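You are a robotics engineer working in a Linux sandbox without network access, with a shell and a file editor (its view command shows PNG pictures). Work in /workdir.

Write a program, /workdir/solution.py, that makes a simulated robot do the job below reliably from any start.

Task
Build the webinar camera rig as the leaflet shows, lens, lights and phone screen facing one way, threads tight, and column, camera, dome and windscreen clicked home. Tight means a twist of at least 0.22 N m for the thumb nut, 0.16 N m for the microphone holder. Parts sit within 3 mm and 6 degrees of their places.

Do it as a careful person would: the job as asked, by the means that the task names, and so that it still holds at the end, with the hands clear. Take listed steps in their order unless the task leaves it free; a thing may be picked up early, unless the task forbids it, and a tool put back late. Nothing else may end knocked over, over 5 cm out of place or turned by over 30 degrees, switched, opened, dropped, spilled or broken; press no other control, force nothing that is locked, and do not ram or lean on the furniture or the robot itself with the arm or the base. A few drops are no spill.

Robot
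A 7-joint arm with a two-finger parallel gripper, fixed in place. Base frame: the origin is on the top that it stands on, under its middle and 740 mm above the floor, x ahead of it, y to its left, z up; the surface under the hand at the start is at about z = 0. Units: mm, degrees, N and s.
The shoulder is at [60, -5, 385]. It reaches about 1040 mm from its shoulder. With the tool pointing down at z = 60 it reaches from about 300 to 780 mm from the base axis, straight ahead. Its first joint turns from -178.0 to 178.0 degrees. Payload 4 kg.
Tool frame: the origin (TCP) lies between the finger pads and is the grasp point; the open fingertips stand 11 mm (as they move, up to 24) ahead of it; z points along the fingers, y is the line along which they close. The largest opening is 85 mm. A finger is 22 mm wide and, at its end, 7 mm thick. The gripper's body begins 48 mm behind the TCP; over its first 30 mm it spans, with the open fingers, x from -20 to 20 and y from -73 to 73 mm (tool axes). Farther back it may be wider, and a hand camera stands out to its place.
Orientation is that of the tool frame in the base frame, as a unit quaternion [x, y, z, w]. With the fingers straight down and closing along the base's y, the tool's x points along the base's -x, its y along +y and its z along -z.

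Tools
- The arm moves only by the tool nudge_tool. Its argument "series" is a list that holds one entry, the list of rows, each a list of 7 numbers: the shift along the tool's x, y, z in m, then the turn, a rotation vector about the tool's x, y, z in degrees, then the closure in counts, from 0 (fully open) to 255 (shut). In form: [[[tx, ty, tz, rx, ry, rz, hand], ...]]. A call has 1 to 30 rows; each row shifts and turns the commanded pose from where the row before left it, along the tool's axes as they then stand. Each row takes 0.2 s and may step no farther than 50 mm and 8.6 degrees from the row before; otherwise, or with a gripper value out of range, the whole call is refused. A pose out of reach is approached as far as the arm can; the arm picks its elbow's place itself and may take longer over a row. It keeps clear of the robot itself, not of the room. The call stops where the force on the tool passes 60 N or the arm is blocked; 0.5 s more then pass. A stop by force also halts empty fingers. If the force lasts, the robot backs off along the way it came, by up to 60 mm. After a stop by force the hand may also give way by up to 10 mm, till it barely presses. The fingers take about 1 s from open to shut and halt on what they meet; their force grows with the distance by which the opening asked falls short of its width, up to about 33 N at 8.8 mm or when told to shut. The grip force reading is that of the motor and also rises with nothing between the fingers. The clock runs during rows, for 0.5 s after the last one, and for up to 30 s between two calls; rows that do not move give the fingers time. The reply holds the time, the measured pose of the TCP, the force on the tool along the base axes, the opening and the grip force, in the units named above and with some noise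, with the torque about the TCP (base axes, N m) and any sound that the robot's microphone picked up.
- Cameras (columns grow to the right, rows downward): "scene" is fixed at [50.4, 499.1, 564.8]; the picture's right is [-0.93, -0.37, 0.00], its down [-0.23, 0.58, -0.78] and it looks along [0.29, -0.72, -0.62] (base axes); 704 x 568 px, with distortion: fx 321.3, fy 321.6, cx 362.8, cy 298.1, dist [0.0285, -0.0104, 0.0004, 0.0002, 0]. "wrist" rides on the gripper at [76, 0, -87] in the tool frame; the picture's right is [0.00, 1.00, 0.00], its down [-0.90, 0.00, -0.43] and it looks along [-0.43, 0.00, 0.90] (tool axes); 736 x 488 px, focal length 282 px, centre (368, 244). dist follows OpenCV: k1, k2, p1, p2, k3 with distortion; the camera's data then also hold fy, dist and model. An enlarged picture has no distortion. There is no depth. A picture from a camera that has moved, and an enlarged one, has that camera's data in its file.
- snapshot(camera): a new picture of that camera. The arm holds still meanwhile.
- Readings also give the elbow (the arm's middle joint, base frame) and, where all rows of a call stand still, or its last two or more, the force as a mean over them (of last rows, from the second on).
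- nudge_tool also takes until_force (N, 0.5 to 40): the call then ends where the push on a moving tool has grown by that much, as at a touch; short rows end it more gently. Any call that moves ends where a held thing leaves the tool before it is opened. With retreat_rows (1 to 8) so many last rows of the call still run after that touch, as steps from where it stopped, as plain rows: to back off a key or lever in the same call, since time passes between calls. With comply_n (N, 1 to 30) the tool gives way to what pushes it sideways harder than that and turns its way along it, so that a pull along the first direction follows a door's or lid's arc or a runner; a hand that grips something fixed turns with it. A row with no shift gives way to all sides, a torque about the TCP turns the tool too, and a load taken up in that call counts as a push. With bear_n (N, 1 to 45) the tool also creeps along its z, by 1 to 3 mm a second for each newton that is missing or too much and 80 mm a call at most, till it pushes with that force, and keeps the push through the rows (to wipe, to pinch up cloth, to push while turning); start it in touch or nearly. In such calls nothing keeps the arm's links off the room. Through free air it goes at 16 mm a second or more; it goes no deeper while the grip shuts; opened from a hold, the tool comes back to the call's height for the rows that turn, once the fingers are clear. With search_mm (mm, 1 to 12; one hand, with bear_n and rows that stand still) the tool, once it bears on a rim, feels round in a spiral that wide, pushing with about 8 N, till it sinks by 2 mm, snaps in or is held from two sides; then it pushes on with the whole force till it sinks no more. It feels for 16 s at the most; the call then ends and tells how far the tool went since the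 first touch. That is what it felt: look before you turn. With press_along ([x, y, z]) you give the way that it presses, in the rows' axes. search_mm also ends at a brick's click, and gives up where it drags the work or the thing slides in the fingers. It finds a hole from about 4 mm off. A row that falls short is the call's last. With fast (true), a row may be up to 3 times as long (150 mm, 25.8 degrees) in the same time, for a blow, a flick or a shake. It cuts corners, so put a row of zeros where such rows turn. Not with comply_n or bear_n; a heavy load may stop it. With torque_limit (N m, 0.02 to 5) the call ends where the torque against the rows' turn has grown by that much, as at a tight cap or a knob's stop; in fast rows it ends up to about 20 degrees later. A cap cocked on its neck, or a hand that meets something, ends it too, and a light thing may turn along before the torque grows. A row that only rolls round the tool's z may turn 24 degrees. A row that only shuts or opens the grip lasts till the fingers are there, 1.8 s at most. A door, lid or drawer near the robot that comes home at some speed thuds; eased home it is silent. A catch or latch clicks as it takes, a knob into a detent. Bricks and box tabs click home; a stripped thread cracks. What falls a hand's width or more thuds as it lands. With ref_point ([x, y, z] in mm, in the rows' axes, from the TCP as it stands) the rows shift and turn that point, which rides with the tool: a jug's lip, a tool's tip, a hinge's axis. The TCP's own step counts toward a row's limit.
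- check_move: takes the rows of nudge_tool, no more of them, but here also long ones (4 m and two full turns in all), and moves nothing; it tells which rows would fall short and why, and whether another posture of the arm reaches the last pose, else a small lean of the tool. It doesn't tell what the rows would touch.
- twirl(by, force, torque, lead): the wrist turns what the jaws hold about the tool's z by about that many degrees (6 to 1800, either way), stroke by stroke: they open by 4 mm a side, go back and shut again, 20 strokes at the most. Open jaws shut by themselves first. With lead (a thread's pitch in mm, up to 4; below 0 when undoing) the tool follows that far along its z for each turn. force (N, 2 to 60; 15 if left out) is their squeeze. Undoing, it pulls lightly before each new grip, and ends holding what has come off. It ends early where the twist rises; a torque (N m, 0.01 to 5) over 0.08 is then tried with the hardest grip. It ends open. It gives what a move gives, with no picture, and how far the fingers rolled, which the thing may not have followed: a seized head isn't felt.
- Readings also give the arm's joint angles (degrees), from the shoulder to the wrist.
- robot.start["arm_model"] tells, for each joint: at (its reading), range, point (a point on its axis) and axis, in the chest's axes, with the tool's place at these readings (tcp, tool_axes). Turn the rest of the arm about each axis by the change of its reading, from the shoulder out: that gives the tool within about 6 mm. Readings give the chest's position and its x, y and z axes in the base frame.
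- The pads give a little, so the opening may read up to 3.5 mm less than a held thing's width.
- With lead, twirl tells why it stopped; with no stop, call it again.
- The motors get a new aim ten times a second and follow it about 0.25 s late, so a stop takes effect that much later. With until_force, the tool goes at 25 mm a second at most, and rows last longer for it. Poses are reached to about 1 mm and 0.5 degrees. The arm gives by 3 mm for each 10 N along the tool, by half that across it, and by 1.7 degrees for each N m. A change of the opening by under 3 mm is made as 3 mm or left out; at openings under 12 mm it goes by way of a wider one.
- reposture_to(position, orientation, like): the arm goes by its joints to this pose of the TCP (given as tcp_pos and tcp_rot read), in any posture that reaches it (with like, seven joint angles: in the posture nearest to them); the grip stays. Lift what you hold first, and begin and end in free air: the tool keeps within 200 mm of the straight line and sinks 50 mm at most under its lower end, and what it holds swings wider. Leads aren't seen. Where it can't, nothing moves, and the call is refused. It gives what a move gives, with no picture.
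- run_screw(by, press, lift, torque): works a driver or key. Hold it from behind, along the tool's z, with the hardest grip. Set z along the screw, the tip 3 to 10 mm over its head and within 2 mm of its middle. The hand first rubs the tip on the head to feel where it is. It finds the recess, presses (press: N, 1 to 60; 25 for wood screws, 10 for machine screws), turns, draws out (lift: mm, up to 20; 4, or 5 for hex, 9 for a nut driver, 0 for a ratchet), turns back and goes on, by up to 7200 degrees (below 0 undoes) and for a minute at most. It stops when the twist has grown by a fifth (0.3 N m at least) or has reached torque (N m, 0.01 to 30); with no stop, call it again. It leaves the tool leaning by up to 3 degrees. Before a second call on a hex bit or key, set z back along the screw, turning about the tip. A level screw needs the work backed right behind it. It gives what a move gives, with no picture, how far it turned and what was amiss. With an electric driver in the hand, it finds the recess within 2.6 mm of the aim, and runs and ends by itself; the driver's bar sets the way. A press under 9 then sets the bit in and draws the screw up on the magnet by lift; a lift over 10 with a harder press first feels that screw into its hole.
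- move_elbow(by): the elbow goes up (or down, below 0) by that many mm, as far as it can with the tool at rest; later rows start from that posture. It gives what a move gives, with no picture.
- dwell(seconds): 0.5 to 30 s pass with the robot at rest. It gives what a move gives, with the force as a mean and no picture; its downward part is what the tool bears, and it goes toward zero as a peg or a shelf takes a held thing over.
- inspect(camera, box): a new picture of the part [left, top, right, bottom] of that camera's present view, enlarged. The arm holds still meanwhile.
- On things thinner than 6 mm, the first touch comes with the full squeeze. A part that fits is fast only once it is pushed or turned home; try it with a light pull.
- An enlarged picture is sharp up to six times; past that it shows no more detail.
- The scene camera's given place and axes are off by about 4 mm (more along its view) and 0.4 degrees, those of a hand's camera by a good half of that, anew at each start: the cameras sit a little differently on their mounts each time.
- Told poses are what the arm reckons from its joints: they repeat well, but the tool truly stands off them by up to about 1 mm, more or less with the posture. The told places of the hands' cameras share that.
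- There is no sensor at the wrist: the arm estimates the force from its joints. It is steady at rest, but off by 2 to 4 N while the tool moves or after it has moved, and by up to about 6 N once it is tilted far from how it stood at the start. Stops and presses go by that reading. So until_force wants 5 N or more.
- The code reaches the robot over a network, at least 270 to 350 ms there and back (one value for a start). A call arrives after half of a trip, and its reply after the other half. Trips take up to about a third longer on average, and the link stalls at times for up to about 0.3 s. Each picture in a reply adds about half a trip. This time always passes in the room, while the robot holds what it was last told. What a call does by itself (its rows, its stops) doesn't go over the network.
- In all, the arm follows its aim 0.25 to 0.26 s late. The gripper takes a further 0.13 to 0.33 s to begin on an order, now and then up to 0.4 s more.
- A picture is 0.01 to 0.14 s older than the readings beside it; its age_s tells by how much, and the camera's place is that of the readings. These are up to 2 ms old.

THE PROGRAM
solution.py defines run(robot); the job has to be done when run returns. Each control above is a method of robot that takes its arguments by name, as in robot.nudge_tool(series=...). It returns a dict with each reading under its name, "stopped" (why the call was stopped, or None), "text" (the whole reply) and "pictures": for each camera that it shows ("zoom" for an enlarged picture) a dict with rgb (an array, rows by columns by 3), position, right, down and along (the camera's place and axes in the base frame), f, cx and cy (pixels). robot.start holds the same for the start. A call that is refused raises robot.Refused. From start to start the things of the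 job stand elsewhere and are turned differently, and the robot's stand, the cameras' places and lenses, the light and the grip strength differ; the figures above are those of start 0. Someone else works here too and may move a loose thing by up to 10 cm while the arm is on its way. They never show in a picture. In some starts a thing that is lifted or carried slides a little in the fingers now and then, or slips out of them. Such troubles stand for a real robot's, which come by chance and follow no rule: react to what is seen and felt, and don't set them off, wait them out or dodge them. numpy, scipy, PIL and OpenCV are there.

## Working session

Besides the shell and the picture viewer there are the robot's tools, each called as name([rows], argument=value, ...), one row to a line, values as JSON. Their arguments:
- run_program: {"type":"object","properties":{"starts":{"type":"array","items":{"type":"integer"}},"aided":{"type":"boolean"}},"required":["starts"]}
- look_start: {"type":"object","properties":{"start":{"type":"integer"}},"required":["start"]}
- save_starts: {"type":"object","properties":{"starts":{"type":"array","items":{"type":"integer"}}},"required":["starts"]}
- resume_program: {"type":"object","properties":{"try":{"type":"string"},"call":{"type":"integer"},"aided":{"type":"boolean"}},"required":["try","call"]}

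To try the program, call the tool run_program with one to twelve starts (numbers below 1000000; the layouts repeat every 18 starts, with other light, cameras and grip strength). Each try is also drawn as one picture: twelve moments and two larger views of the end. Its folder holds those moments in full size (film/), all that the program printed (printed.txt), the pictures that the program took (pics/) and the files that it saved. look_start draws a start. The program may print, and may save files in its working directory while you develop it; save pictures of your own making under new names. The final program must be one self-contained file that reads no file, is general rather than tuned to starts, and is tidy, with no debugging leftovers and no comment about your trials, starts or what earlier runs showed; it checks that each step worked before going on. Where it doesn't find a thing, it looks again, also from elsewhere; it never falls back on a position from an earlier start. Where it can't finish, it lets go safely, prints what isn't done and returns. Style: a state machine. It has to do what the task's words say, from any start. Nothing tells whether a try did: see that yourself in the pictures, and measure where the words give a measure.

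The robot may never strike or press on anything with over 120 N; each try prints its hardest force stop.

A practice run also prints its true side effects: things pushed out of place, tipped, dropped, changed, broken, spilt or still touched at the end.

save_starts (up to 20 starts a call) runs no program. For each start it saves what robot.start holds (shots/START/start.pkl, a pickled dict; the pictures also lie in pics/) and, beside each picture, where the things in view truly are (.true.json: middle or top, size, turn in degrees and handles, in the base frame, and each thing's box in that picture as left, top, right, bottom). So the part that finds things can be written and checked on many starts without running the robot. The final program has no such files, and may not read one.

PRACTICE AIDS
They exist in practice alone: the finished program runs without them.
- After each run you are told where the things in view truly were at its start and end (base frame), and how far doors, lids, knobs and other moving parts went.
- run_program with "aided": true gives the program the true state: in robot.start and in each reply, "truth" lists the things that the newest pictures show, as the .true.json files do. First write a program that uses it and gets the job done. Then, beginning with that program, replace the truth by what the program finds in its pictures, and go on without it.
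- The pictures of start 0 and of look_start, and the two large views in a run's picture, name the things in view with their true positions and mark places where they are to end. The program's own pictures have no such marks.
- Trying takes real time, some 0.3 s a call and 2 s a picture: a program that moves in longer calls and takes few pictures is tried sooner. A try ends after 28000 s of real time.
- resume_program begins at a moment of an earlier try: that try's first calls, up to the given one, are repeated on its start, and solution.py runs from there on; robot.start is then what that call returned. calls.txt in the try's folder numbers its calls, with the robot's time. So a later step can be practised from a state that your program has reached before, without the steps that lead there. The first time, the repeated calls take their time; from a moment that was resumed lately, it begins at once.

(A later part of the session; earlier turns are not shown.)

```bash
cd /workdir && cat src/k_bench.py src/d_hand.py tmp/pa_mask.py
```

```text
# ------------------------------------------------------- what is known so far

KIT = ["crossbar", "phone", "diffuser", "diffuser", "washer", "holder", "nut", "windscreen", "dome", "cradle",
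       "camera", "light", "light", "column", "microphone"]
# Stretches of the desk in the board's frame: middle, half size, and the distance and number of looks they take.
ZONES = {"left": ((-290, 0), (200, 220), 480, 3), "middle": ((0, 0), (170, 220), 430, 2),
         "right": ((280, 0), (190, 220), 460, 3)}
USUAL_SIDE = {"phone": "right", "diffuser": "right", "light": "right", "cradle": "right"}
LEAFLET_PLACE = shift(0, 215)
UNSEEN = [(Shape(Box(940, 440, (0, 100), "any"), gap=30, skin_gap=30), np.eye(4)),
          (Shape(Box(70, 12, (0, 145), "any")), HOMES["phone"][0]),
          (Shape(Box(560, (0, 30), (0, 300), "any"), gap=20, skin_gap=20),
           LEAFLET_PLACE @ shift(0, -15) @ LEAFLET_LEAN)]
LEAFLET_AND_RIM = Shape(Box(444, (0, 2), (-10, 318), "paper"), gap=100, skin_gap=100)
ARM_PIECE = Shape(Box(100, 100, (-50, 50), "robot"), gap=50, skin_gap=50)
AT_HOME = 0.3  # the least score of a part in the rack
GLIMPSED, SEEN = 0.37, 0.47  # the least agreement of a fit from afar and from near
OVER_ALL_PARTS = 170


class Thing:
    def __init__(self, kind):
        self.kind, self.pose, self.views, self.shunned = kind, None, [], collections.Counter()
        self.last_seen, self.searches, self.dead_ends = None, 0, []
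        self.racked = self.offered = self.clicked = self.tight = False

    @property
    def shape(self):
        return SHAPES[self.kind]

    @property
    def middle(self):
        return apply(self.pose, self.shape.middle)

    def frame(self, margin):
        return apply(self.pose, self.shape.box(margin))

    def doubt(self):
        """Has it looked at afresh before it is taken."""
        self.views, self.racked, self.offered = [], False, False

    def lose(self):
        self.pose, self.last_seen = None, self.middle

    def shun(self, move):
        """Makes the way of taking it that went wrong less likely next time."""
        self.shunned[move.index] += 5


class Bench:
    """Where the board and all things stand, and the ways of finding that out."""

    def __init__(self, arm):
        self.arm, self.board, self.cast = arm, None, None
        self.base, self.leaflet = Thing("base"), Thing("leaflet")
        self.parts = [Thing(kind) for kind in KIT]

    def standing(self, *but):
        things = [t for t in (self.base, self.leaflet, *self.parts) if t.pose is not None and t not in but]
        return [(RACK, self.board)] + [(t.shape, t.pose) for t in things]

    def room(self, *but):
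        return Room(self.board, self.standing(*but))

    def relief(self, thing, level):
        """The relief of all else that reaches down to some height."""
        others = self.standing(self.leaflet, thing)
        return Relief(self.board, [(shape, T) for shape, T in others if apply(T, shape.box())[:, 2].min() < level])

    def evidence(self, views, point):
        return [Evidence(v, mat_grey(v, self.board, self.cast), np.linalg.norm(v.eye - point)) for v in views]

    def go_and_look(self, room, points, distance, earlier=(), tiles=1):
        """A picture of the points from a side that is unlike the earlier ones."""
        floor = OVER_ALL_PARTS if any(t.pose is None for t in self.parts) else 0
        for farther, steepest in ((1, 50), (1.3, 65), (1.7, 65)):
            tools = choose_vantage(self.arm, room, points, farther * distance, [v.eye for v in earlier], steepest)
            for tool in itertools.islice(tools, 5):
                if self.arm.travel(tool, room, floor=floor):
                    return self.arm.photograph(points, tiles)
        raise NoWay("no place to look from")

    def look_over(self, zone, room):
        middle, half, distance, count = ZONES[zone]
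        points, views = apply(self.board, np.r_[middle, 25] + CORNERS * np.r_[half, 25] * (0.88, 0.88, 1)), []
        for _ in range(count):
            views.append(self.go_and_look(room, points, distance, views, tiles=2))
        return views

    def scene(self):
        return straightened(self.arm.call("snapshot", camera="scene")["pictures"]["scene"])

    def place_board(self):
        """Finds the board roughly, from where the hand is and if need be from around there."""
        arm, pictures, start = self.arm, self.arm.robot.start["pictures"], self.arm.tool
        views = [straightened(pictures["scene"]), View(pictures["wrist"], start, arm.opening, arm.mount)]
        for swivel in (25, -25, None):
            self.board, merit = find_board(views)
            if merit > 1.2:
                return
            if swivel:
                arm.straight(turn(Z, swivel) @ moved(start, 60 * Z))
                views = [self.scene(), arm.photograph()]
        raise Trouble("the board isn't to be seen")

    def survey(self):
        self.place_board()
        arm, unseen = self.arm, Room(self.board, [(shape, self.board @ T) for shape, T in UNSEEN])
        order = sorted(ZONES, key=lambda z: ZONES[z][0][0], reverse=apply(inverse(self.board), arm.tool[:3, 3])[0] > 0)
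        seen, wide = {}, []
        for zone in order:
            seen[zone] = self.look_over(zone, unseen)
            wide.append(self.scene())
            if zone == "middle":
                backdrop = apply(self.board @ LEAFLET_PLACE, CORNERS * (330, 90, 120) + (0, 50, 120))
                wide.append(self.go_and_look(unseen, backdrop, 480))
        self.take_stock(seen, wide)
        if any(t.pose is None for t in self.parts):
            self.look_everywhere()

    def take_stock(self, seen, wide):
        views = sum(seen.values(), [])
        self.arm.mount.set(rough_mount(views))
        self.board = calibrate(views, find_board(views[::2], self.board)[0], LANDMARKS)
        greys = np.array([mat_grey(v, self.board, None) for v in views])
        self.cast = np.median(greys - greys.mean(1, keepdims=True), 0)
        self.base.pose = self.board @ BASE_ON_BOARD
        place = self.board @ LEAFLET_PLACE
        rough = find_leaflet(self.evidence(wide, place[:3, 3]), place, 150)[0]
        prior = leeway([15, 15, 4], [2, 2, 5])
        self.leaflet.pose = refine(self.leaflet.shape, rough, views + wide, (12, 8, 5, 3), prior)
        self.identify({side: seen[side] + seen["middle"] for side in ("left", "right")})

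    def follow_leaflet(self):
        shape, before = self.leaflet.shape, self.leaflet.pose
        evidence, joints = self.evidence([self.scene()], self.leaflet.middle), self.arm.kin.forward(self.arm.q)[1]
        for point in np.linspace(joints[[0, 1, 3, 5]], joints[[1, 3, 5, 6]], 8).reshape(-1, 3):
            evidence[0].explain(ARM_PIECE, shift(*point))
        T, merit = find_leaflet(evidence, before @ inverse(LEAFLET_LEAN), 105)
        far = np.linalg.norm(apply(T, shape.box()) - self.leaflet.frame(0), axis=1).max() > 25
        if far and merit > max(0.8, scores(shape, before[None], evidence, 6)[0] + 0.25):
            self.leaflet.pose = T

    def identify(self, seen):
        """Looks for every missing part in the views of the board's sides, on its usual side first."""
        evidence = {side: self.evidence(seen[side], apply(self.board, (*ZONES[side][0], 20))) for side in seen}
        for usual, thing, side in itertools.product((True, False), self.parts, seen):
            if thing.pose is None and usual == (USUAL_SIDE.get(thing.kind, "left") == side):
                xs = np.sign(ZONES[side][0][0]) * np.arange(-20, 520, 6)
                spots = apply(self.board, list(itertools.product(xs, range(-220, 240, 6), [0])))
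                if thing.last_seen is not None and thing.searches % 2:
                    spots = spots[np.linalg.norm((spots - thing.last_seen)[:, :2], axis=1) > 30]
                self.seek(thing, evidence[side], spots)

    def explain(self, evidence, *but):
        known = [(MAT, self.board), (STAND, np.eye(4)), (LEAFLET_AND_RIM, self.leaflet.pose), *self.standing(*but)]
        for e in evidence:
            e.forget()
            for shape, T in known:
                flat = shape in (MAT, self.base.shape) or (shape is SHAPES["crossbar"] and T[2, 3] > 100)
                e.explain(shape, T, filled=not flat)

    def seek(self, thing, evidence, spots):
        """Looks for a part where the kit keeps it, then on all the spots."""
        self.explain(evidence, thing)
        shape, taken = thing.shape, [t.middle for t in (self.base, *self.parts) if t.pose is not None]
        homes = [T for T in self.board @ np.reshape(HOMES.get(thing.kind, []), (-1, 4, 4))
                 if np.linalg.norm(apply(T, shape.middle) - taken, axis=1).min() > 15]
        if thing.kind in RACKED and homes:
            merits = scores(shape, np.array(homes), evidence, 1.5)
            if merits.max() > AT_HOME:
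                thing.pose, thing.racked = homes[merits.argmax()], True
                return
        behind = apply(inverse(self.leaflet.pose @ inverse(LEAFLET_LEAN)), spots)
        spots = spots[(np.abs(behind[:, 0]) > 210) | (behind[:, 1] < 0)]
        spots = spots[STAND.body.distance(spots * (1, 1, 0) + Z) > 5]
        levels = [40] + [400] * any(t.pose is not None and t.pose[2, 3] > 100 for t in self.parts)
        T, merit = max((search(thing.kind, evidence, self.relief(thing, level), spots, homes, self.standing(thing))
                        for level in levels), key=lambda found: found[1])
        for e in evidence:
            e.forget()
        if merit > GLIMPSED:
            thing.pose = T

    def examine(self, thing):
        """Looks at a loose part from two or three sides and fits it afresh; it counts as lost if it isn't there."""
        room, guess, frame, views = self.room(), thing.pose, thing.frame(22), []
        relief, middle, others = self.relief(thing, max(thing.middle[2], 40)), thing.middle, self.standing(thing)
        spots = middle + np.array(list(itertools.product(range(-20, 21, 4), range(-20, 21, 4), [0])))
        try:
            while len(views) < 3:
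                views.append(self.go_and_look(room, frame, 190 + thing.shape.radius, views))
                if len(views) > 1:
                    evidence = self.evidence(views, middle)
                    self.explain(evidence, thing)
                    T, merit = search(thing.kind, evidence, relief, spots, [guess], others)
                    sure = merit > SEEN + 0.08 and right_way_round(thing.kind, T, evidence, others)[1]
                    if sure or merit < GLIMPSED:
                        break
            if merit > SEEN:
                thing.pose, thing.views = T, views
        finally:
            if not thing.views:
                thing.lose()

    def confirm(self, thing, view):
        """Whether a new view shows the part where it was; its pose gains from that view."""
        others = self.standing(thing)
        T = refine(thing.shape, thing.pose, [view], (3, 2, 1), leeway(1.5, 3), blockers=others)
        merit = agreement(thing.shape, T, [view], others)
        if merit < GLIMPSED or np.linalg.norm(apply(T, thing.shape.middle) - thing.middle) > 4:
            return False
        thing.views = thing.views[-2:] + [view]
        prior = leeway([1, 1, 0.25], [0.4, 0.4, 0.8]) if thing.racked else leeway(1, 2)
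        thing.pose = refine(thing.shape, T, thing.views, (1.5, 1, 0.7), prior, thing.pose, others)
        return True

    @staticmethod
    def track(things, view, point, *blockers):
        """The small shift with which a view shows things that hang together round a point."""
        group, prior = Group([(t.shape, t.pose) for t in things], point, 60), leeway([1, 1, 0.3], [0.1, 0.1, 0.4])
        return refine(group, np.eye(4), [view], (2.5, 1.5, 1, 0.7), prior, blockers=blockers)

    def look_at_seat(self, thing, seat, depth):
        """Fits a part that should be on its seat, or stuck on the way there; tells whether it is to be seen there."""
        shape, others, prior, foot = thing.shape, self.standing(thing), leeway([1.5, 1.5, 3], 3), np.zeros(3)
        views = [self.arm.photograph(thing.frame(12), tiles=2)]
        starts = [thing.pose] + [moved(seat, h * Z) for h in np.arange(4, depth + 3, 4)]
        if shape.radius > 60:
            starts += [seat @ turn(axis, degrees) for axis in (X, Y) for degrees in (3.5, -3.5)]
        for _ in range(2):
            views.append(self.go_and_look(self.room(), thing.frame(14), 170 + shape.radius, views, tiles=2))
            seated = refine(shape, seat, views, (2.5, 1.5, 1, 0.7), prior, blockers=others, pivot=foot)
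            T, merit = best_fit(shape, seated, starts, views, prior, SLIGHT_LEAD, others, foot)
            if merit > SEEN:
                thing.pose = right_way_round(thing.kind, T, self.evidence(views, T[:3, 3]), others)[0]
                thing.views = views
                return True
        return False

    def settle(self, thing, seat):
        """Fits a seated part once more, now that its height is known."""
        prior, others = leeway([0.7, 0.7, 0.15], [0.5, 0.5, 2]), self.standing(thing)
        thing.pose = refine(thing.shape, thing.pose, thing.views, (1, 0.7), prior, seat, others, np.zeros(3))
        thing.doubt()

    def look_everywhere(self):
        room = self.room()
        seen = {zone: self.look_over(zone, room) for zone in ZONES}
        self.identify({side: seen[side] + seen["middle"] for side in ("left", "right")})

    def look_for(self, thing):
        """Looks for a missing part round the place where it was last known, then all over the board."""
        thing.searches += 1
        self.follow_leaflet()
        if thing.last_seen is not None and thing.searches % 3:
            room, near, views = self.room(), np.r_[thing.last_seen[:2], 20], []
            for _ in range(3):
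                views.append(self.go_and_look(room, near + CORNERS * (120, 120, 20), 380, views, tiles=2))
            spots = near + np.array(list(itertools.product(range(-135, 136, 5), range(-135, 136, 5), [0])))
            self.seek(thing, self.evidence(views, near), spots)
        if thing.pose is None:
            self.look_everywhere()
# -------------------------------------------------------------------- hand

FULL_OPENING = 85.0
EYE = shift(76, 0, -87) @ turn(Y, -25.55) @ turn(Z, 90)


def fingertip(opening):
    """How far the fingertips stand ahead of the TCP; the linkage swings them forward as it shuts."""
    return np.sqrt(57.15 ** 2 - (opening / 2 - 5.5) ** 2) - 33


def finger_boxes(opening):
    half, tip = opening / 2, fingertip(opening)
    boxes = []
    for side in (1, -1):
        for width, inner, outer, back, front in ((22, 0, 7.5, -38, 0), (22, 0, 13.5, -42, -5), (34, -2, 32, -56, -41)):
            boxes.append(Box(width, sorted((side * (half + inner), side * (half + outer))),
                             (tip + back, tip + front), "hand"))
    return boxes + [Box(40, 2 * min(73, half + 52), (tip - 72, tip - 56), "hand"),
                    Box(40, 146, (-100, tip - 72), "hand")]


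BODY_BOXES = [Box(78, 84, (-205, -97), "hand"), Box(92, 92, (-330, -205), "hand"),
              Box((-58, -28), 44, (-136, -84), "hand"), Box((30, 102), 30, (-132, -83), "hand"),
              Box((30, 84), 96, (-177, -137), "hand")]


def screening_boxes(opening):
    """What of the hand stands in its camera's way: between the knuckles there is a gap."""
    tip, inner = fingertip(opening), np.clip(opening / 2 - 2, 1, 12)
    return finger_boxes(opening)[:-2] + [Box(40, 146, (-100, tip - 68), "hand")] + [
        Box(40, span, (tip - 72, tip - 56), "hand") for span in ((inner, 73), (-73, -inner))]


@functools.cache
def fingers(opening):
    return Shape(*screening_boxes(opening), gap=30, skin_gap=60)


class PadLines:
    """The lines of the fully open fingers that stand out in the hand camera's pictures."""

    ENDS = np.array([[(-11, 42.5, -25), (-11, 42.5, 4)], [(-6, 42.5, 10.2), (5, 42.5, 10.2)],
                     [(11, 43, 6.4), (11, 48, 6.4)], [(11, 43.8, -26), (11, 43.8, 4)],
                     [(11, 49, -26), (11, 49, -4)], [(11, 44.5, -27.3), (11, 48.3, -27.3)]])

    def __init__(self):
        ends = np.concatenate([self.ENDS, self.ENDS * (1, -1, 1)]) + (0.7, 0, -0.1)
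        self.edge = np.concatenate([np.linspace(a, b, 10) for a, b in ends])
        self.tangent = np.repeat(unit(ends[:, 1] - ends[:, 0]), 10, 0)


def screening_boxes(opening):
    """What of the hand stands in its camera's way: the palm, the fingers, and the slanting knuckles in steps."""
    half, tip = opening / 2, fingertip(opening)
    levels = np.linspace(tip - 46, -55, 4)
    inner = np.interp(levels, (-78, tip - 53), (6.5, 0.92 * half))
    boxes = [box for box in finger_boxes(opening) if box.high[0] < 12] + [Box(40, 146, (-100, -54.5), "hand")]
    for side, (k, outer) in itertools.product((1, -1), enumerate((half + 32, 73, 73))):
        boxes.append(Box(39, sorted((side * inner[k + 1], side * outer)), (levels[k + 1], levels[k]), "hand"))
    return boxes
```

```bash
cd /workdir && cat src/e_views.py src/g_arm.py; cat dev/trace.py dev/ed.py
```

```text
# ------------------------------------------------------------------- views

class Mount:
    """What the hand camera's told place is off by, in its own axes."""

    def __init__(self):
        self.error = np.zeros(6)
        self.fix = np.eye(4)

    def set(self, error):
        self.error = error
        self.fix = pose(Rotation.from_rotvec(error[3:]).as_matrix(), error[:3])


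class View:
    def __init__(self, picture, tool, opening, mount):
        axes = np.column_stack([picture["right"], picture["down"], picture["along"]])
        self.told = pose(Rotation.from_matrix(axes).as_matrix(), picture["position"])
        self.tool, self.opening, self.mount = tool, opening, mount
        if tool is not None:
            self.tool = pose(self.told[:3, :3] @ EYE[:3, :3].T, tool[:3, 3])
            self.told = self.tool @ EYE
        self.f, self.centre = picture["f"], np.array([picture["cx"], picture["cy"]]) - 0.5
        self.rgb = np.ascontiguousarray(picture["rgb"], np.uint8)
        self.size = np.array(self.rgb.shape[1::-1])
        self.cache, self.known_crests = {}, {}

    @property
    def camera(self):
        return self.told @ self.mount.fix

    @property
    def eye(self):
        return self.camera[:3, 3]

    def project(self, points):
        camera = self.camera
        local = (points - camera[:3, 3]) @ camera[:3, :3]
        depth = np.maximum(local[..., 2], 1e-3)
        return local[..., :2] * (self.f / depth)[..., None] + self.centre, depth

    def rays(self, pixels):
        flat = (pixels - self.centre) / self.f
        return np.concatenate([flat, np.ones_like(flat[..., :1])], -1) @ self.camera[:3, :3].T

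    def on_plane(self, pixels, height):
        rays = self.rays(pixels)
        return self.eye + rays * ((height - self.eye[2]) / np.minimum(rays[..., 2:], -1e-3))

    def in_frame(self, pixels, border=3):
        return np.all((pixels > border) & (pixels < self.size - 1 - border), -1)

    def shows(self, points, blockers=(), finger_margin=1.5):
        """Which points lie in the picture, with neither the fingers nor a blocker in front."""
        seen = self.in_frame(self.project(points)[0])
        hand = [] if self.tool is None else [(fingers(round(self.opening)), self.tool, finger_margin)]
        eye = self.eye
        for shape, T, grow in hand + [(*b, -0.3) for b in blockers]:
            middle = apply(T, shape.middle)
            share = np.clip((middle - eye) @ (points - eye).T / np.sum(np.square(points - eye), 1), 0, 1)
            miss = np.linalg.norm(eye + share[:, None] * (points - eye) - middle, axis=1)
            index = np.flatnonzero(seen & (miss < shape.radius + 2))
            if len(index):
                back = inverse(T)
                seen[index] = ~shape.hides(apply(back, points[index]), apply(back, eye), grow)
        return seen

    def free(self):
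        """A mask of the pixels that the hand doesn't cover."""
        mask = np.ones(self.rgb.shape[:2], np.float32)
        for box in screening_boxes(self.opening) if self.tool is not None else ():
            corners = apply(self.tool, box.corners(1.5))
            cv2.fillConvexPoly(mask, cv2.convexHull(np.clip(self.project(corners)[0], -3e4, 3e4).astype(np.int32)), 0)
        return mask

    def tones(self, level):
        """The picture on a scale that evens out bright and dark edges, halved `level` times."""
        if level not in self.cache:
            if level == 0:
                self.cache[0] = cv2.GaussianBlur(np.log(self.rgb.astype(np.float32) + 30), (0, 0), 0.7)
            else:
                self.cache[level] = cv2.pyrDown(self.tones(level - 1))
        return self.cache[level]

    def level_for(self, distance):
        return int(np.clip(np.log2(self.f / distance / 1.4), 0, 2))

    def edges(self, level, over_grain=False):
        """Thin edges as vectors of twice their angle, so that texture cancels out when blurred."""
        tones = self.tones(level)
        self.cache.clear()
        dx, dy = (cv2.Sobel(tones, -1, *order, scale=1 / 8) for order in ((1, 0), (0, 1)))
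        dx, dy = (2 * d - d.mean(-1, keepdims=True) for d in (dx, dy))
        field = np.dstack([np.mean(dx * dx - dy * dy, -1), np.mean(2 * dx * dy, -1)])
        power = np.linalg.norm(field, axis=-1) + 1e-9
        half = np.arctan2(field[..., 1], field[..., 0]) / 2
        grid = np.dstack(np.meshgrid(*map(np.arange, power.shape[::-1])))
        step = np.dstack([np.cos(half), np.sin(half)])
        crest = (power >= sample(power, grid + step)) & (power > sample(power, grid - step))
        if over_grain:
            slope = 2000 * np.sqrt(power)
            crest = crest * ramp(slope / np.maximum(cv2.medianBlur(np.uint8(np.minimum(slope, 255)), 21), 1), 2.2, 3.5)
        return -field * (crest / (power + 0.028 ** 2))[..., None]

    def crests(self, level):
        """The pixels that lie on edges, and the vectors of these."""
        if level not in self.known_crests:
            field = self.edges(level, over_grain=True)
            rows, columns = np.nonzero(np.linalg.norm(field, axis=-1) > 0.12)
            self.known_crests[level] = np.column_stack([columns, rows]) * 2.0 ** level, field[rows, columns]
        return self.known_crests[level]


def sample(image, pixels):
    flat = np.ascontiguousarray(pixels.reshape(-1, pixels.shape[-2], 2), np.float32)
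    values = cv2.remap(image, flat, None, cv2.INTER_LINEAR, borderMode=cv2.BORDER_REPLICATE)
    return values.reshape(pixels.shape[:-1] + image.shape[2:])


def edges_in_view(shape, T, view, blockers=(), most=400):
    index = shape.edges_seen(apply(inverse(T), view.eye))
    index = index[view.shows(apply(T, shape.edge[index]), blockers)]
    if len(index) > most:
        index = index[np.linspace(0, len(index) - 1, most).astype(int)]
    return index


def measure_edges(shape, T, view, index, reach):
    """Looks across each model edge, up to `reach` mm, for the picture's edge.

    Gives the points, the directions in which they were measured, the gaps in mm and the edges' strength.
    """
    points = apply(T, shape.edge[index])
    pixels, depth = view.project(points)
    along = view.project(points + 0.5 * shape.tangent[index] @ T[:3, :3].T)[0] - pixels
    per_mm = view.f / depth
    upright = np.linalg.norm(along, axis=1) > 0.08 * per_mm
    along = unit(along)
    across = along[:, ::-1] * (1, -1)
    span = max(reach * np.median(per_mm), 2.0)
    level = int(np.clip(np.log2(span / 5), 0, 3))
    steps = np.arange(-9, 10)
    step = span / 7
    grid = (pixels[:, None, None] + steps[:, None, None] * step * across[:, None, None]
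            + np.array([-1.3, 0, 1.3])[:, None] * 2 ** level * along[:, None, None])
    profile = sample(view.tones(level), grid.reshape(len(index), -1, 2) / 2 ** level)
    profile = profile.reshape(len(index), len(steps), 3, 3).mean(2)
    slope = (profile[:, 2:] - profile[:, :-2]) * (2 ** level / (2 * step))
    grey = slope.mean(-1)
    strength = np.sqrt(grey ** 2 + 3 * np.mean((slope - grey[..., None]) ** 2, -1))
    middle = strength[:, 1:-1]
    peak = (middle >= strength[:, :-2]) & (middle > strength[:, 2:])
    merit = peak * middle ** 2 / (middle ** 2 + 0.03 ** 2) * middle ** 0.3 * np.exp(-0.5 * (steps[2:-2] / 4.5) ** 2)
    best, rows = merit.argmax(1), np.arange(len(index))
    before, top, after = (strength[rows, best + k] for k in range(3))
    offset = steps[2:-2][best] + 0.5 * (before - after) / np.minimum(before - 2 * top + after, -1e-9)
    found = upright & (merit[rows, best] > 0)
    flat = (pixels - view.centre) / view.f
    direction = np.column_stack([across, -np.sum(across * flat, 1)]) @ view.camera[:3, :3].T
    trust = found * top ** 2 / (top ** 2 + 0.015 ** 2)
    return points, direction, np.where(found, offset, 0) * step / per_mm, trust, span / np.median(per_mm)


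def edge_equations(shape, T, view, index, reach, pivot):
    """Weighted equations for a small shift and turn (about the pivot) of the shape."""
    points, direction, gap, trust, reach = measure_edges(shape, T, view, index, reach)
    noise = np.hypot(0.12, 0.3 * np.linalg.norm(points - view.eye, axis=1) / view.f)
    weight = trust / (1 + (gap / (0.35 * reach)) ** 2) ** 2 / noise ** 2 * min(1, 40 / len(index))
    return np.hstack([direction, np.cross(points - pivot, direction)]), gap, weight


def nudged(T, pivot, step):
    return moved(turned_about(T, pivot, step[3:]), step[:3])


def leeway(mm, degrees, axes=np.eye(3)):
    """The weights of a guess that is good to so many mm and degrees along and about the axes."""
    weights = np.zeros((6, 6))
    weights[:3, :3] = axes / np.square(mm) @ axes.T
    weights[3:, 3:] = axes / np.square(np.radians(degrees)) @ axes.T
    return weights


def refine(shape, T, views, reaches=(4, 2.5, 1.5, 1, 0.7), prior=None, guess=None, blockers=(), pivot=None, most=400):
    """Fits the shape's edges to the pictures, held to the guess by the prior's weights.

    The shape's size is a seventh unknown, so that an outline that is a little off isn't taken for a change in depth.
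    """
    prior = np.pad(leeway(15, 25) if prior is None else prior, (0, 1))
    prior[6, 6] = (shape.radius / 0.4) ** 2
    guess = T if guess is None else guess
    pivot = shape.middle if pivot is None else pivot
    for reach in reaches:
        seen = [(view, edges_in_view(shape, T, view, blockers, most)) for view in views]
        for _ in range(2):
            centre = apply(T, pivot)
            turned = Rotation.from_matrix(T[:3, :3] @ guess[:3, :3].T).as_rotvec()
            A, b = prior.copy(), -prior @ np.r_[centre - apply(guess, pivot), turned, 0]
            for view, index in seen:
                if len(index) > 5:
                    J, gap, weight = edge_equations(shape, T, view, index, reach, centre)
                    J = np.column_stack([J, np.sum(J[:, :3] @ T[:3, :3] * (shape.edge[index] - shape.middle), 1)])
                    A += J.T * weight @ J
                    b += J.T @ (weight * gap)
            T = nudged(T, centre, np.linalg.solve(A, b)[:6])
    return T


def matches(shape, T, views, blockers=()):
    """From 0 to 1, how well the pictures show each visible edge point of the shape in its place."""
    found = [[]]
    for view in views:
        index = edges_in_view(shape, T, view, blockers, 1000)
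        if len(index) > 5:
            gap, trust = measure_edges(shape, T, view, index, 1.5)[2:4]
            found.append(trust * np.exp(-2 * gap ** 2))
    return np.concatenate(found)


def agreement(shape, T, views, blockers=()):
    """The share of the shape's visible edges that the pictures show in their places."""
    found = matches(shape, T, views, blockers)
    return found.sum() / (len(found) + 10)


def supports(shape, poses, views, blockers=()):
    """For rival poses: the edges that speak for each, less those that it asks for in vain."""
    found = [matches(shape, T, views, blockers) for T in poses]
    return np.array([np.sum(m - 0.4) for m in found]) / (np.mean([len(m) for m in found]) + 10)


def account(shape, T, view, level, blockers=()):
    """In mm: the picture's edges that a pose explains less those that would cross its faces, and its own edges."""
    index = edges_in_view(shape, T, view, blockers, 2000)
    if len(index) < 6:
        return 0.0, 0.0
    runs = shape.edge[index, None] + shape.tangent[index, None] * spread(-0.5, 0.5, 1 / 7)[:, None] * shape.gap
    runs, depth = view.project(apply(T, runs))
    (pixels, field), per_mm = view.crests(level), view.f / np.median(depth)
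    near = np.all((pixels > runs.min((0, 1)) - per_mm) & (pixels < runs.max((0, 1)) + per_mm), 1)
    pixels, field, ways = pixels[near], field[near], runs[:, -1] - runs[:, 0]
    gap, nearest = KDTree(runs.reshape(-1, 2)).query(pixels)
    gap, (dx, dy) = gap / per_mm, unit(ways)[nearest // 7].T
    explained = np.maximum(field[:, 0] * (dx * dx - dy * dy) + field[:, 1] * 2 * dx * dy, 0) * ramp(gap, 1.0, 0.4)
    back = inverse(T)
    places, on_face = shape.hits(apply(back, view.eye + 2 * depth.max() * view.rays(pixels)), apply(back, view.eye))
    on_face[on_face] = view.shows(apply(T, places[on_face]), blockers)
    crossing = np.sum(field ** 2, 1) * on_face * ramp(gap, 0.7, 1.3)
    return (explained.sum() - crossing.sum()) * 2 ** level / per_mm, np.linalg.norm(ways, axis=1).sum() * 7 / 6 / per_mm


def accounts(shape, poses, views, blockers):
    levels = [view.level_for(np.linalg.norm(view.eye - apply(poses[0], shape.middle))) for view in views]
    return np.sum([[account(shape, T, *seen, blockers) for T in poses] for seen in zip(views, levels)], 0).T


def best_fit(shape, expected, starts, views, prior, lead, blockers=(), pivot=None):
    """The expected pose, unless a fit from one of the starts explains the pictures better by a lead."""
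    reaches = (5, 2.5, 1.5, 1) if shape.radius > 60 else (3.5, 2.5, 1.5, 1)
    fits = [expected] + [refine(shape, T, views, reaches, prior, None, blockers, pivot, 150) for T in starts]
    merits, lengths = accounts(shape, fits, views, blockers)
    best = merits.argmax()
    rival = refine(shape, fits[best], views, (1, 0.7), prior, None, blockers, pivot)
    before, after = (agreement(shape, T, views, blockers) for T in (expected, rival))
    gain = (merits[best] - merits[0]) / (lengths[0] + 10)
    return (rival, after) if best and gain + min(after - before, 0) * 4 > lead else (expected, before)


class Group:
    """The edges that several things have near a point, to be fitted as one shape in the base frame."""

    def __init__(self, things, middle, radius):
        self.things, self.middle, self.radius = things, middle, radius
        self.edge = np.vstack([apply(T, shape.edge) for shape, T in things])
        self.tangent = np.vstack([shape.tangent @ T[:3, :3].T for shape, T in things])
        self.starts = np.cumsum([0] + [len(shape.edge) for shape, _ in things])
        self.near = np.linalg.norm(self.edge - middle, axis=1) < radius

    def edges_seen(self, eye):
        eyes = [apply(inverse(T), eye) for _, T in self.things]
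        index = np.concatenate([shape.edges_seen(e) + k for (shape, _), e, k in zip(self.things, eyes, self.starts)])
        index = index[self.near[index]]
        for (shape, T), local in zip(self.things, eyes):
            index = index[~shape.hides(apply(inverse(T), self.edge[index]), local, -0.4)]
        return index


def calibrate(views, board, fixed, reaches=(5, 4, 3, 2, 1.5, 1, 1, 0.7)):
    """Fits the camera's mount and the board's pose to the fingers and to the things that are fixed to the board."""
    mount, pads = views[0].mount, PadLines()
    priors = leeway([1.5, 1.5, 3], 0.25), leeway([50, 50, 0.7], [0.08, 0.08, 9])
    for reach in np.repeat(reaches, 2):
        centre = board[:3, 3]
        A = np.block([[priors[0], np.zeros((6, 6))], [np.zeros((6, 6)), priors[1]]])
        lean = Rotation.from_matrix(board[:3, :3]).apply(Z)
        b = -A @ np.r_[mount.error, 0, 0, centre[2], -lean[1], lean[0], 0]
        for view in views:
            shown = np.flatnonzero(view.in_frame(view.project(apply(view.tool, pads.edge))[0]))
            seen = [(shape, board @ T, edges_in_view(shape, board @ T, view), 1) for shape, T in fixed]
            for shape, T, index, on_board in [*seen, (pads, view.tool, shown, 0)]:
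                if len(index) > 20:
                    J, gap, weight = edge_equations(shape, T, view, index, reach if on_board else 0.7, centre)
                    turning = J[:, 3:] + np.cross(centre - view.eye, J[:, :3])
                    J = np.hstack([-J[:, :3] @ view.camera[:3, :3], -turning @ view.camera[:3, :3], on_board * J])
                    A += J.T * weight @ J
                    b += J.T @ (weight * gap)
        step = np.linalg.solve(A, b)
        mount.set(mount.error + step[:6])
        board = nudged(board, centre, step[6:])
    return board


# -------------------------------------------------------------- kinematics

def about_z(a):
    c, s, o = np.cos(a), np.sin(a), np.zeros_like(a)
    return np.stack([c, -s, o, s, c, o, o, o, o + 1], -1).reshape(a.shape + (3, 3))


def about_y(a):
    c, s, o = np.cos(a), np.sin(a), np.zeros_like(a)
    return np.stack([c, o, s, o, o + 1, o, -s, o, c], -1).reshape(a.shape + (3, 3))


def wrapped(a):
    return (a + 180) % 360 - 180


class Kinematics:
    """The arm as a shoulder, an elbow and a wrist; joint angles in degrees."""

    SWIVELS = np.array([0, -15, 15, -30, 30, -50, 50])

    def __init__(self, start):
        model = start["arm_model"]
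        self.limits = np.array(model["range"], float)
        self.points = np.array(model["point"], float) + start["chest position"]
        self.axes = unit(np.array(model["axis"], float))
        self.tool = pose(Rotation.from_matrix(np.transpose(model["tool_axes"])).as_matrix(),
                         np.add(model["tcp"], start["chest position"]))
        self.tool, self.points, self.axes = self.forward(-np.array(model["at"]))
        self.shoulder = np.r_[self.points[0, :2], self.points[1, 2]]
        heights = np.r_[self.points[[1, 3, 5], 2], self.tool[2, 3]]
        self.upper, self.fore, self.hand = np.diff(heights)

    def forward(self, q):
        """The tool's pose, and a point on each joint's axis with that axis."""
        turns = Rotation.from_rotvec(self.axes * np.asarray(q)[:, None], degrees=True).as_matrix()
        rot, pos, points, axes = np.eye(3), np.zeros(3), [], []
        for point, axis, step in zip(self.points, self.axes, turns):
            points.append(rot @ point + pos)
            axes.append(rot @ axis)
            pos = pos + rot @ (point - step @ point)
            rot = rot @ step
        return pose(rot, pos) @ self.tool, np.array(points), np.array(axes)

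    def postures(self, tools):
        """For each tool pose, joint angles at several elbow places and both wrist bends, with their costs."""
        wrist = tools[:, :3, 3] - self.hand * tools[:, :3, 2] - self.shoulder
        span = np.linalg.norm(wrist, axis=1)[:, None, None]
        line = unit(wrist)[:, None]
        foot = (self.upper ** 2 - self.fore ** 2 + span ** 2) / (2 * span)
        up = unit(Z - line[..., 2:] * line)
        swivel = np.radians(self.SWIVELS)[:, None]
        elbow = foot * line + np.sqrt(np.maximum(self.upper ** 2 - foot ** 2, 0)) * (
            np.cos(swivel) * up + np.sin(swivel) * np.cross(line, up))
        q1, q2 = np.arctan2(elbow[..., 1], elbow[..., 0]), np.radians(angle(elbow, Z))
        rot = about_z(q1) @ about_y(q2)
        fore = np.einsum("nmji,nmj->nmi", rot, unit(wrist[:, None] - elbow))
        q3, q4 = -np.arctan2(fore[..., 1], fore[..., 0]), np.radians(angle(fore, Z))
        rest = np.swapaxes(rot @ about_z(-q3) @ about_y(q4), -1, -2) @ (tools[:, None, :3, :3] @ self.tool[:3, :3].T)
        q5, q6 = -np.arctan2(rest[..., 1, 2], rest[..., 0, 2]), np.radians(angle(rest[..., 2], Z))
        q = np.degrees(np.stack([q1, q2, q3, q4, q5, q6, -np.arctan2(rest[..., 2, 1], -rest[..., 2, 0])], -1))
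        q = np.concatenate([q, wrapped(q * [1, 1, 1, 1, 1, -1, 1] + [0, 0, 0, 0, 180, 0, 180])], 1)
        cost = self.strain(q) + np.tile(np.square(self.SWIVELS / 50), 2)
        return q, np.where(span[:, 0] < self.upper + self.fore - 3, cost, np.inf)

    def play(self, q):
        """How far each joint is from its nearer stop."""
        return np.minimum(q - self.limits[:, 0], self.limits[:, 1] - q)

    def strain(self, q):
        """How awkward a posture is: near a stop, stretched out, or with the wrist straight or bent back."""
        room = self.play(q)
        cost = np.sum(np.square(np.maximum(1 - room / [20, 15, 20, 30, 25, 14, 25], 0)), -1) * 3
        cost += 3 * np.square(np.maximum(1 - np.abs(q[..., 5]) / 25, 0)) + 1.5 * (q[..., 5] < 0)
        return np.where(room.min(-1) > 2, cost, np.inf)

    def follow(self, q, tools):
        """The joint angles that the arm goes through along a path, moving least; None if it can't."""
        path, least = [], np.minimum(self.play(q) - 1, 2)
        for goal in tools:
            for _ in range(8):
                now, points, axes = self.forward(q)
                error = np.r_[(goal[:3, 3] - now[:3, 3]) / 300,
                              Rotation.from_matrix(goal[:3, :3] @ now[:3, :3].T).as_rotvec()]
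                if np.abs(error).max() < 0.002:
                    break
                J = np.hstack([np.cross(axes, now[:3, 3] - points) / 300, axes]).T
                q = q + np.clip(np.degrees(J.T @ np.linalg.solve(J @ J.T + 1e-4 * np.eye(6), error)), -20, 20)
            else:
                return None
            if np.any(self.play(q) < least):
                return None
            path.append(q)




# ---- practice-only tracing
import pickle,time,os,json,resource
np.set_printoptions(precision=1,suppress=True,linewidth=200)
_log=open('o.txt','w');_n=[0,0]
def P(*x): _log.write(' '.join(f'{v:.2f}' if isinstance(v,(float,np.floating)) else str(v) for v in x)+'\n');_log.flush()
_print=print
def print(*x):
    import sys,traceback
    P('!!',*x);_print(*x)
    if sys.exception() and not isinstance(sys.exception(),Trouble): P(traceback.format_exc());_print('BUG')
def _d(A,B):
    "B relative to A in world axes"
    return f"{(B-A)[:3,3]}{Rotation.from_matrix(B[:3,:3]@A[:3,:3].T).as_rotvec(degrees=True)}"
def _ov(name,view,items):
    k=2 if view.size.max()<500 else 1
    im=(255*(view.rgb/255.)**.7).astype(np.uint8).copy()
    for sh,T in items:
        idx=edges_in_view(sh,T,view,[i for i in items if i[1] is not T],most=3000)
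        for u in view.project(apply(T,sh.edge[idx]))[0]: cv2.circle(im,(int(u[0]*16),int(u[1]*16)),16,(0,255,0),-1,cv2.LINE_AA,4)
    _n[1]+=1;cv2.imwrite(f'v{_n[1]:03d}_{name}.jpg',im[:,:,::-1],[1,88])
    c=view.told;pickle.dump((dict(rgb=cv2.imencode('.jpg',view.rgb,[1,97])[1],position=c[:3,3],right=c[:3,0],down=c[:3,1],along=c[:3,2],f=view.f,cx=view.centre[0]+.5,cy=view.centre[1]+.5),view.tool,view.opening,view.mount.error,[([k for k in SHAPES if SHAPES[k] is s][0],T) for s,T in items]),open(f'v{_n[1]:03d}.pkl','wb'))
    return _n[1]
def _h(rep):
    s=_S[0]
    return f"h={s.height()+rep['tcp_pos'][2]-s.arm.tool[2,3]:.1f}" if s.held is not None else f"z={rep['tcp_pos'][2]}"
_S=[None]
class Spy:
    def __init__(s,r): s.r=r;s.start=r.start;s.Refused=r.Refused
    def __getattr__(s,name):
        def f(**k):
            if time.time()-_t0>_LIMIT: raise TimeoutError
            try: rep=getattr(s.r,name)(**k);_n[0]+=1
            except s.Refused as e: P('   REFUSED',name,str(e)[:200],_S[0].arm.q,np.array(k.get('like',0)));raise
            if name not in('inspect','snapshot'):
                o={a:b for a,b in k.items() if a not in('series','position','orientation','like','press_along')}
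                extra=[l for l in rep['text'].split('\n') if l.strip() and l.split(':')[0].strip(' 0123456789') not in _KEYS]
                if extra or rep['stopped'] or 'bear_n' in o or name=='twirl':
                    st=(rep['stopped'] or '').replace('the force on the tool changed by as much as was asked; the commanded pose now lies on the row\'s line, as far along as the tool got','TOUCH').replace('; the commanded pose is now the measured one','').replace('it sank and bears again, or is held from two sides','SANK').replace('stopped in ','')
                    P(f"   #{_n[0]} {name[:6]}{list(o.values()) if name!='twirl' else ''} t={rep['time_s']:.0f} {_h(rep)} F={rep['ft_force']}",st,' | '.join(extra).replace('the tool went since the first touch','went')[:250])
            return rep
        return f
_KEYS={"joints allow a turn about the tool's z of",'stopped','stopped in row','time_s','tcp_pos','tcp_rot','ft_force','torque','opening','gripper_force','joint angles','elbow','chest position','chest axes','mean force'}
def _wrap(cls,name,after):
    old=getattr(cls,name)
    def f(s,*a,**k):
        pre=dict(s.__dict__);pre['poses']={id(x):x.pose for x in a if isinstance(x,Thing)};pre['support']=s.seat() if cls is Builder and s.step else None
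        r=None
        try: r=old(s,*a,**k);return r
        finally:
            try: after(s,pre,r,*a)
            except Exception as e: P('trace error',name,repr(e))
    f.__name__=name;setattr(cls,name,f)
def _m(b,t,views=None):
    views=views or t.views
    return agreement(t.shape,t.pose,views,b.standing(t)) if t.pose is not None and views else 0.
def _brd(b,t): return f"{apply(inverse(b.board),t.middle).round()} tilt {angle(t.pose[:3,2],Z):.0f}" if t.pose is not None else 'LOST'
_wrap(Bench,'identify',lambda b,p,r,seen:P('found',[t.kind for t in b.parts if t.pose is None]))
def _pk(v):
    c=v.told;return (dict(rgb=cv2.imencode('.jpg',v.rgb,[1,97])[1],position=c[:3,3],right=c[:3,0],down=c[:3,1],along=c[:3,2],f=v.f,cx=v.centre[0]+.5,cy=v.centre[1]+.5),v.tool)
_wrap(Bench,'take_stock',lambda b,p,r,seen,wide:pickle.dump(({z:[_pk(v) for v in vs] for z,vs in seen.items()},[_pk(v) for v in wide],p['board']),open('survey.pkl','wb')))
def _ex(b,p,r,t):
    P('  examine',t.kind,_m(b,t),_brd(b,t),_d(p['poses'][id(t)],t.pose) if t.pose is not None else '',[_ov('exam_'+t.kind,v,[(t.shape,t.pose)]) for v in t.views])
_wrap(Bench,'examine',_ex)
_wrap(Bench,'confirm',lambda b,p,r,t,v:P('  confirm',r,_m(b,t,[v]),_d(p['poses'][id(t)],t.pose),_ov('conf_'+t.kind,v,[(t.shape,t.pose)])))
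_wrap(Bench,'follow_leaflet',lambda b,p,r:_lf.append(b.leaflet.pose) or len(_lf)>1 and _lf[-2] is not _lf[-1] and P('  LEAFLET moved',_d(*_lf[-2:])));_lf=[]
_wrap(Bench,'look_for',lambda b,p,r,t:P('  look_for',t.kind,_brd(b,t)))
def _pl(s,p,r):
    m=s.move
    if m: P('  plan','final' if m.final else 'haul' if m.askew else 'rest',m.cost,f"tilt {angle((m.start@m.grasp)[:3,2],-Z):.0f}>{angle((m.end@m.grasp)[:3,2],-Z):.0f} w {m.width:.1f} slack {m.slack} at {m.grasp[:3,3]}",'' if m.final else apply(inverse(s.bench.board),m.end[:3,3]),'cpu',round(time.process_time()))
_wrap(Builder,'plan',_pl)
_fit=fit_held;_last=[None,0]
def fit_held(shape,T,e,*a):
    r=_fit(shape,T,e,*a);_last[:]=e.view,agreement(shape,r[0],[e.view],a[2]),r[1];return r
def _sh(s,p,r,view=None):
    if s.held is not None:
        items=[(s.part.shape,_last[0].tool@s.held)]+([(t.shape,s.drift@t.pose) for t in s.rig.values()] if view else [])
        c=s.part.shape.middle;A,B=p['held']@shift(*c),s.held@shift(*c)
        P('  held'+' SLID'*_last[2],_last[1],'op',s.arm.opening,_d(A,B) if np.linalg.norm((A-B)[:3,3])>.7 or turn_between(A,B)>1.2 else '',_ov('held_'+s.part.kind,_last[0],items))
_wrap(Builder,'see_held',_sh)
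_wrap(Builder,'align',lambda s,p,r:r and P('  aligned: seat moved',(s.drift@s.seat()-s.seat())[:3,3],'off',_d(s.destination(),s.in_hand())))
_wrap(Builder,'insert',lambda s,p,r:r and P('  inserted' if r.__name__=='push_home' else '  NOT IN',_d(s.destination(),s.in_hand()),s.arm.sounds or ''))
def _las(b,p,r,t,seat,depth):
    P('  seat',r,_m(b,t,t.views if r else _pics[-3:]),_d(seat,t.pose),[_ov('seat_'+t.kind,v,[(t.shape,t.pose)]) for v in (t.views if r else _pics[-3:])])
_wrap(Bench,'look_at_seat',_las)
_photo=Arm.photograph;_pics=[]
def _ph(s,*a,**k):
    _pics[:]=_pics[-3:]+[_photo(s,*a,**k)];return _pics[-1]
Arm.photograph=_ph
def _save(s,p,r):
    P('==',('clear ' if s.clearing else '')+(s.step.name if s.step else 'end'),'call',_n[0],'base',_d(s.bench.board@BASE_ON_BOARD,s.bench.base.pose),'t',s.arm.reply['time_s'],'cpu',round(time.process_time()),'real',round(time.time()-_t0),'MB',resource.getrusage(0).ru_maxrss//1024)
    b=s.bench;things=[b.base,b.leaflet]+b.parts
    pickle.dump((b.board,b.cast,s.arm.mount.error,[(t.pose,t.clicked,t.racked) for t in things],{k:things.index(t) for k,t in s.rig.items()},s.arm.closure),open(f'state{_n[0]}.pkl','wb'))
_wrap(Builder,'choose',_save)
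_fin=Builder.finish
def finish(s):
    if s.step is None and len(s.rig)>1:
        b=s.bench;pts=apply(b.base.pose,CORNERS*(150,70,100)+(0,0,115));views=[]
        for _ in range(3): views.append(b.go_and_look(b.room(),pts,420,views,tiles=4))
        D=b.track(s.rig.values(),views[0],pts.mean(0))
        for n,t in s.rig.items():
            o=b.standing(t);T=refine(t.shape,t.pose,views,(3,2,1,.7),leeway(1.5,3),blockers=o)
            P('  review',n,agreement(t.shape,T,views,o),len(matches(t.shape,T,views,o)),_d(t.pose,T))
        P([_ov('review_all',v,[(t.shape,t.pose) for t in s.rig.values()]) for v in views])
    return _fin(s)
Builder.finish=finish
_t0=time.time();_LIMIT=6000
def run(robot):
    s=Builder(Spy(robot));state=s.survey;_S[0]=s
    if robot.start['time_s']>1:
        b=s.bench;things=[b.base,b.leaflet]+b.parts;path=open('/workdir/dev/resume.txt').read().strip()
        b.board,b.cast,e,L,rig,s.arm.closure=pickle.load(open(path,'rb'));s.arm.mount.set(e);_n[0]=int(path.split('state')[-1][:-4])
        for t,l in zip(things,L): t.pose,t.clicked,t.racked=l
        s.rig={k:things[i] for k,i in rig.items()};state=s.choose
        st0=pickle.load(open('/workdir/shots/0/start.pkl','rb'));robot.start.setdefault('pictures',{}).setdefault('wrist',st0['pictures']['wrist'])
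    try: s.run(state)
    except Exception:
        import traceback;P(traceback.format_exc());_print('CRASH')
def sub(p,a,b):
    p=p if p[0]=='/' else __import__('glob').glob(f'/workdir/src/{p}_*.py')[0]
    s=open(p).read(); assert a in s,(p,a); open(p,'w').write(s.replace(a,b))
def between(p,a,b,new):
    p=p if p[0]=='/' else __import__('glob').glob(f'/workdir/src/{p}_*.py')[0]
    s=open(p).read(); i=s.index(a); j=s.index(b,i) if b else len(s); open(p,'w').write(s[:i]+new+s[j:])
```

```bash
cd /workdir && cat tmp/r1.py tmp/r.sh tmp/d1.py tmp/y1.py; ls runs | tail -20
```

```text
# regression for held fits: perturbed priors
exec(open('/workdir/dev/lib.py').read())
import os,re
for patch in sys.argv[2:]: exec(open(patch).read())
def dataset():
    out=[]
    for d in sorted(glob.glob('/workdir/runs/02[5-7]_start*')):
        run=d.split('/')[-1].replace('_start','_');last=None;dirty=False
        for l in open(d+'/o.txt'):
            m=re.match(r'  held( SLID)? .* (\d+)$',l.rstrip())
            if m: last=int(m[2])
            if 'aligned' in l: cand=last;dirty=False
            if re.search(r'#\d+ nudge_\[9',l): dirty=True
            if 'inserted' in l and not dirty: out.append((run,cand))
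    return out+[('027_66',108),('027_66',110)]
D=dataset();part=int(sys.argv[1]);res=collections.defaultdict(list);t0=time.process_time();n=0;bad=[]
for i,(run,v) in enumerate(D):
    if i%2!=part and part<2: continue
    V,items=load_v(run,v);kind,T=items[0];sh=SHAPES[kind];bl=[(SHAPES[k],P) for k,P in items[1:]]
    board=pickle.load(open(sorted(glob.glob(f'/workdir/runs/{run.replace("_","_start")}/state*.pkl'))[0],'rb'))
    e=Evidence(V,mat_grey(V,board[0],board[1]),np.linalg.norm(V.eye-apply(T,sh.middle)))
    rng=np.random.default_rng(i);ax=V.tool[:3,:3];pads=apply(V.tool,10*Z);row=[]
    for trial in range(3):
        if trial==0: P=T
        else:
            down=ax.T@-Z;a=np.arctan2(down[2],down[0])+(rng.normal()*.15 if trial==1 else rng.uniform(-1.6,1.6));d=rng.uniform(2,9)
            P=turned_about(moved(T,-d*(ax@[np.cos(a),0,np.sin(a)])),pads,np.radians(rng.normal()*3)*ax[:,1])
        F,slid=fit_held(sh,P,e,SURE_LEAD,False,bl);n+=1
        err=np.linalg.norm((F-T)[:2,3]);dz=abs((F-T)[2,3]);ang=angle(F[:3,2],T[:3,2])
        row.append(err<1.5 and dz<2 and ang<3.5)
        if not row[-1]: bad.append(f'{run}:{v}:{kind[:4]}{trial}({err:.1f},{dz:.1f},{ang:.0f})')
    res[kind].append(row)
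print({k:(len(r),*np.sum(r,0).tolist()) for k,r in res.items()})
print('all',len(sum(res.values(),[])),np.sum(sum(res.values(),[]),0),'s/fit',round((time.process_time()-t0)/n,2))
print(' '.join(bad)[:1500])
#!/bin/bash
cd /workdir
(OMP_NUM_THREADS=1 timeout 550 python3 tmp/r1.py 0 "$@" > tmp/o0 2>&1 &  OMP_NUM_THREADS=1 timeout 550 python3 tmp/r1.py 1 "$@" >tmp/o1 2>&1; wait); head -2 tmp/o0; head -2 tmp/o1; cat tmp/o0 tmp/o1 | tr ' ' '\n' | grep "0(" | tr '\n' ' '; echo
exec(open('/workdir/tmp/fake.py').read())
def load(run,n,st):
    f=Fake(n);arm=Arm(f);b=Bench(arm);things=[b.base,b.leaflet]+b.parts
    b.board,b.cast,e,L,rig,arm.closure=pickle.load(open(f'/workdir/runs/{run}/state{st}.pkl','rb'))
    for t,l in zip(things,L): t.pose,t.clicked,t.racked=l
    return f,arm,b
if __name__=='__main__':
  for run,n,st,v,kind in (('015_3',3,150,32,'column'),('015_14',14,353,75,'light')):
    f,arm,b=load(run.replace('_','_start'),n,st)
    V,items=load_v(run,v)
    th=[t for t in b.parts if t.kind==kind]
    if kind=='column': th[0].pose=items[0][1];th=th[0]
    else: th=[t for t in th if t.pose[2,3]<100][0]
    Q,c=arm.kin.postures(V.tool[None]);print(np.c_[Q[0],c[0]])
    f.q=Q[0][c[0].argmin()];f.o=V.opening;arm.note(f.rep_())
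    room=b.room();print('gap now',arm.gaps(room,arm.tool[None],arm.q[None]))
    cands=list(itertools.islice(choose_vantage(arm,room,th.frame(22),190+th.shape.radius,[V.eye] if kind=='column' else []),30));print(len(cands))
    for T in cands[:8]:
        q=f.q.copy();t0=time.time();r=arm.travel(T,room);print(r,T[:3,3],angle(T[:3,2],-Z),time.time()-t0,len(arm.ends(T,())));f.q=q;arm.note(f.rep_())
__name__='x';exec(open('/workdir/tmp/d1.py').read())
for run,n,st,vs in (('027_69',15,547,((124,55.2),(127,41.9))),):
    f,arm,b=load(run.replace('_','_start'),n,st)
    for v,zc in vs:
        V,items=load_v(run,v)
        Q,c=arm.kin.postures(V.tool[None])
        for k in (0,1,2,4):
          q=Q[0][k];out=[]
          for d in (0,10,20,30,40,55):
            T=V.tool@shift(z=d);J=arm.kin.forward(arm.kin.follow(q,[T])[0])[1]
            out.append((round(T[2,3]),round(b.room().arm_gap(J))))
          print(v,zc,q.round(),out)
024_start52
024_start53
025_start54
025_start55
025_start56
025_start57
025_start58
025_start59
026_start60
026_start61
026_start62
026_start63
026_start64
026_start73
027_start65
027_start66
027_start67
027_start68
027_start69
027_start70
```

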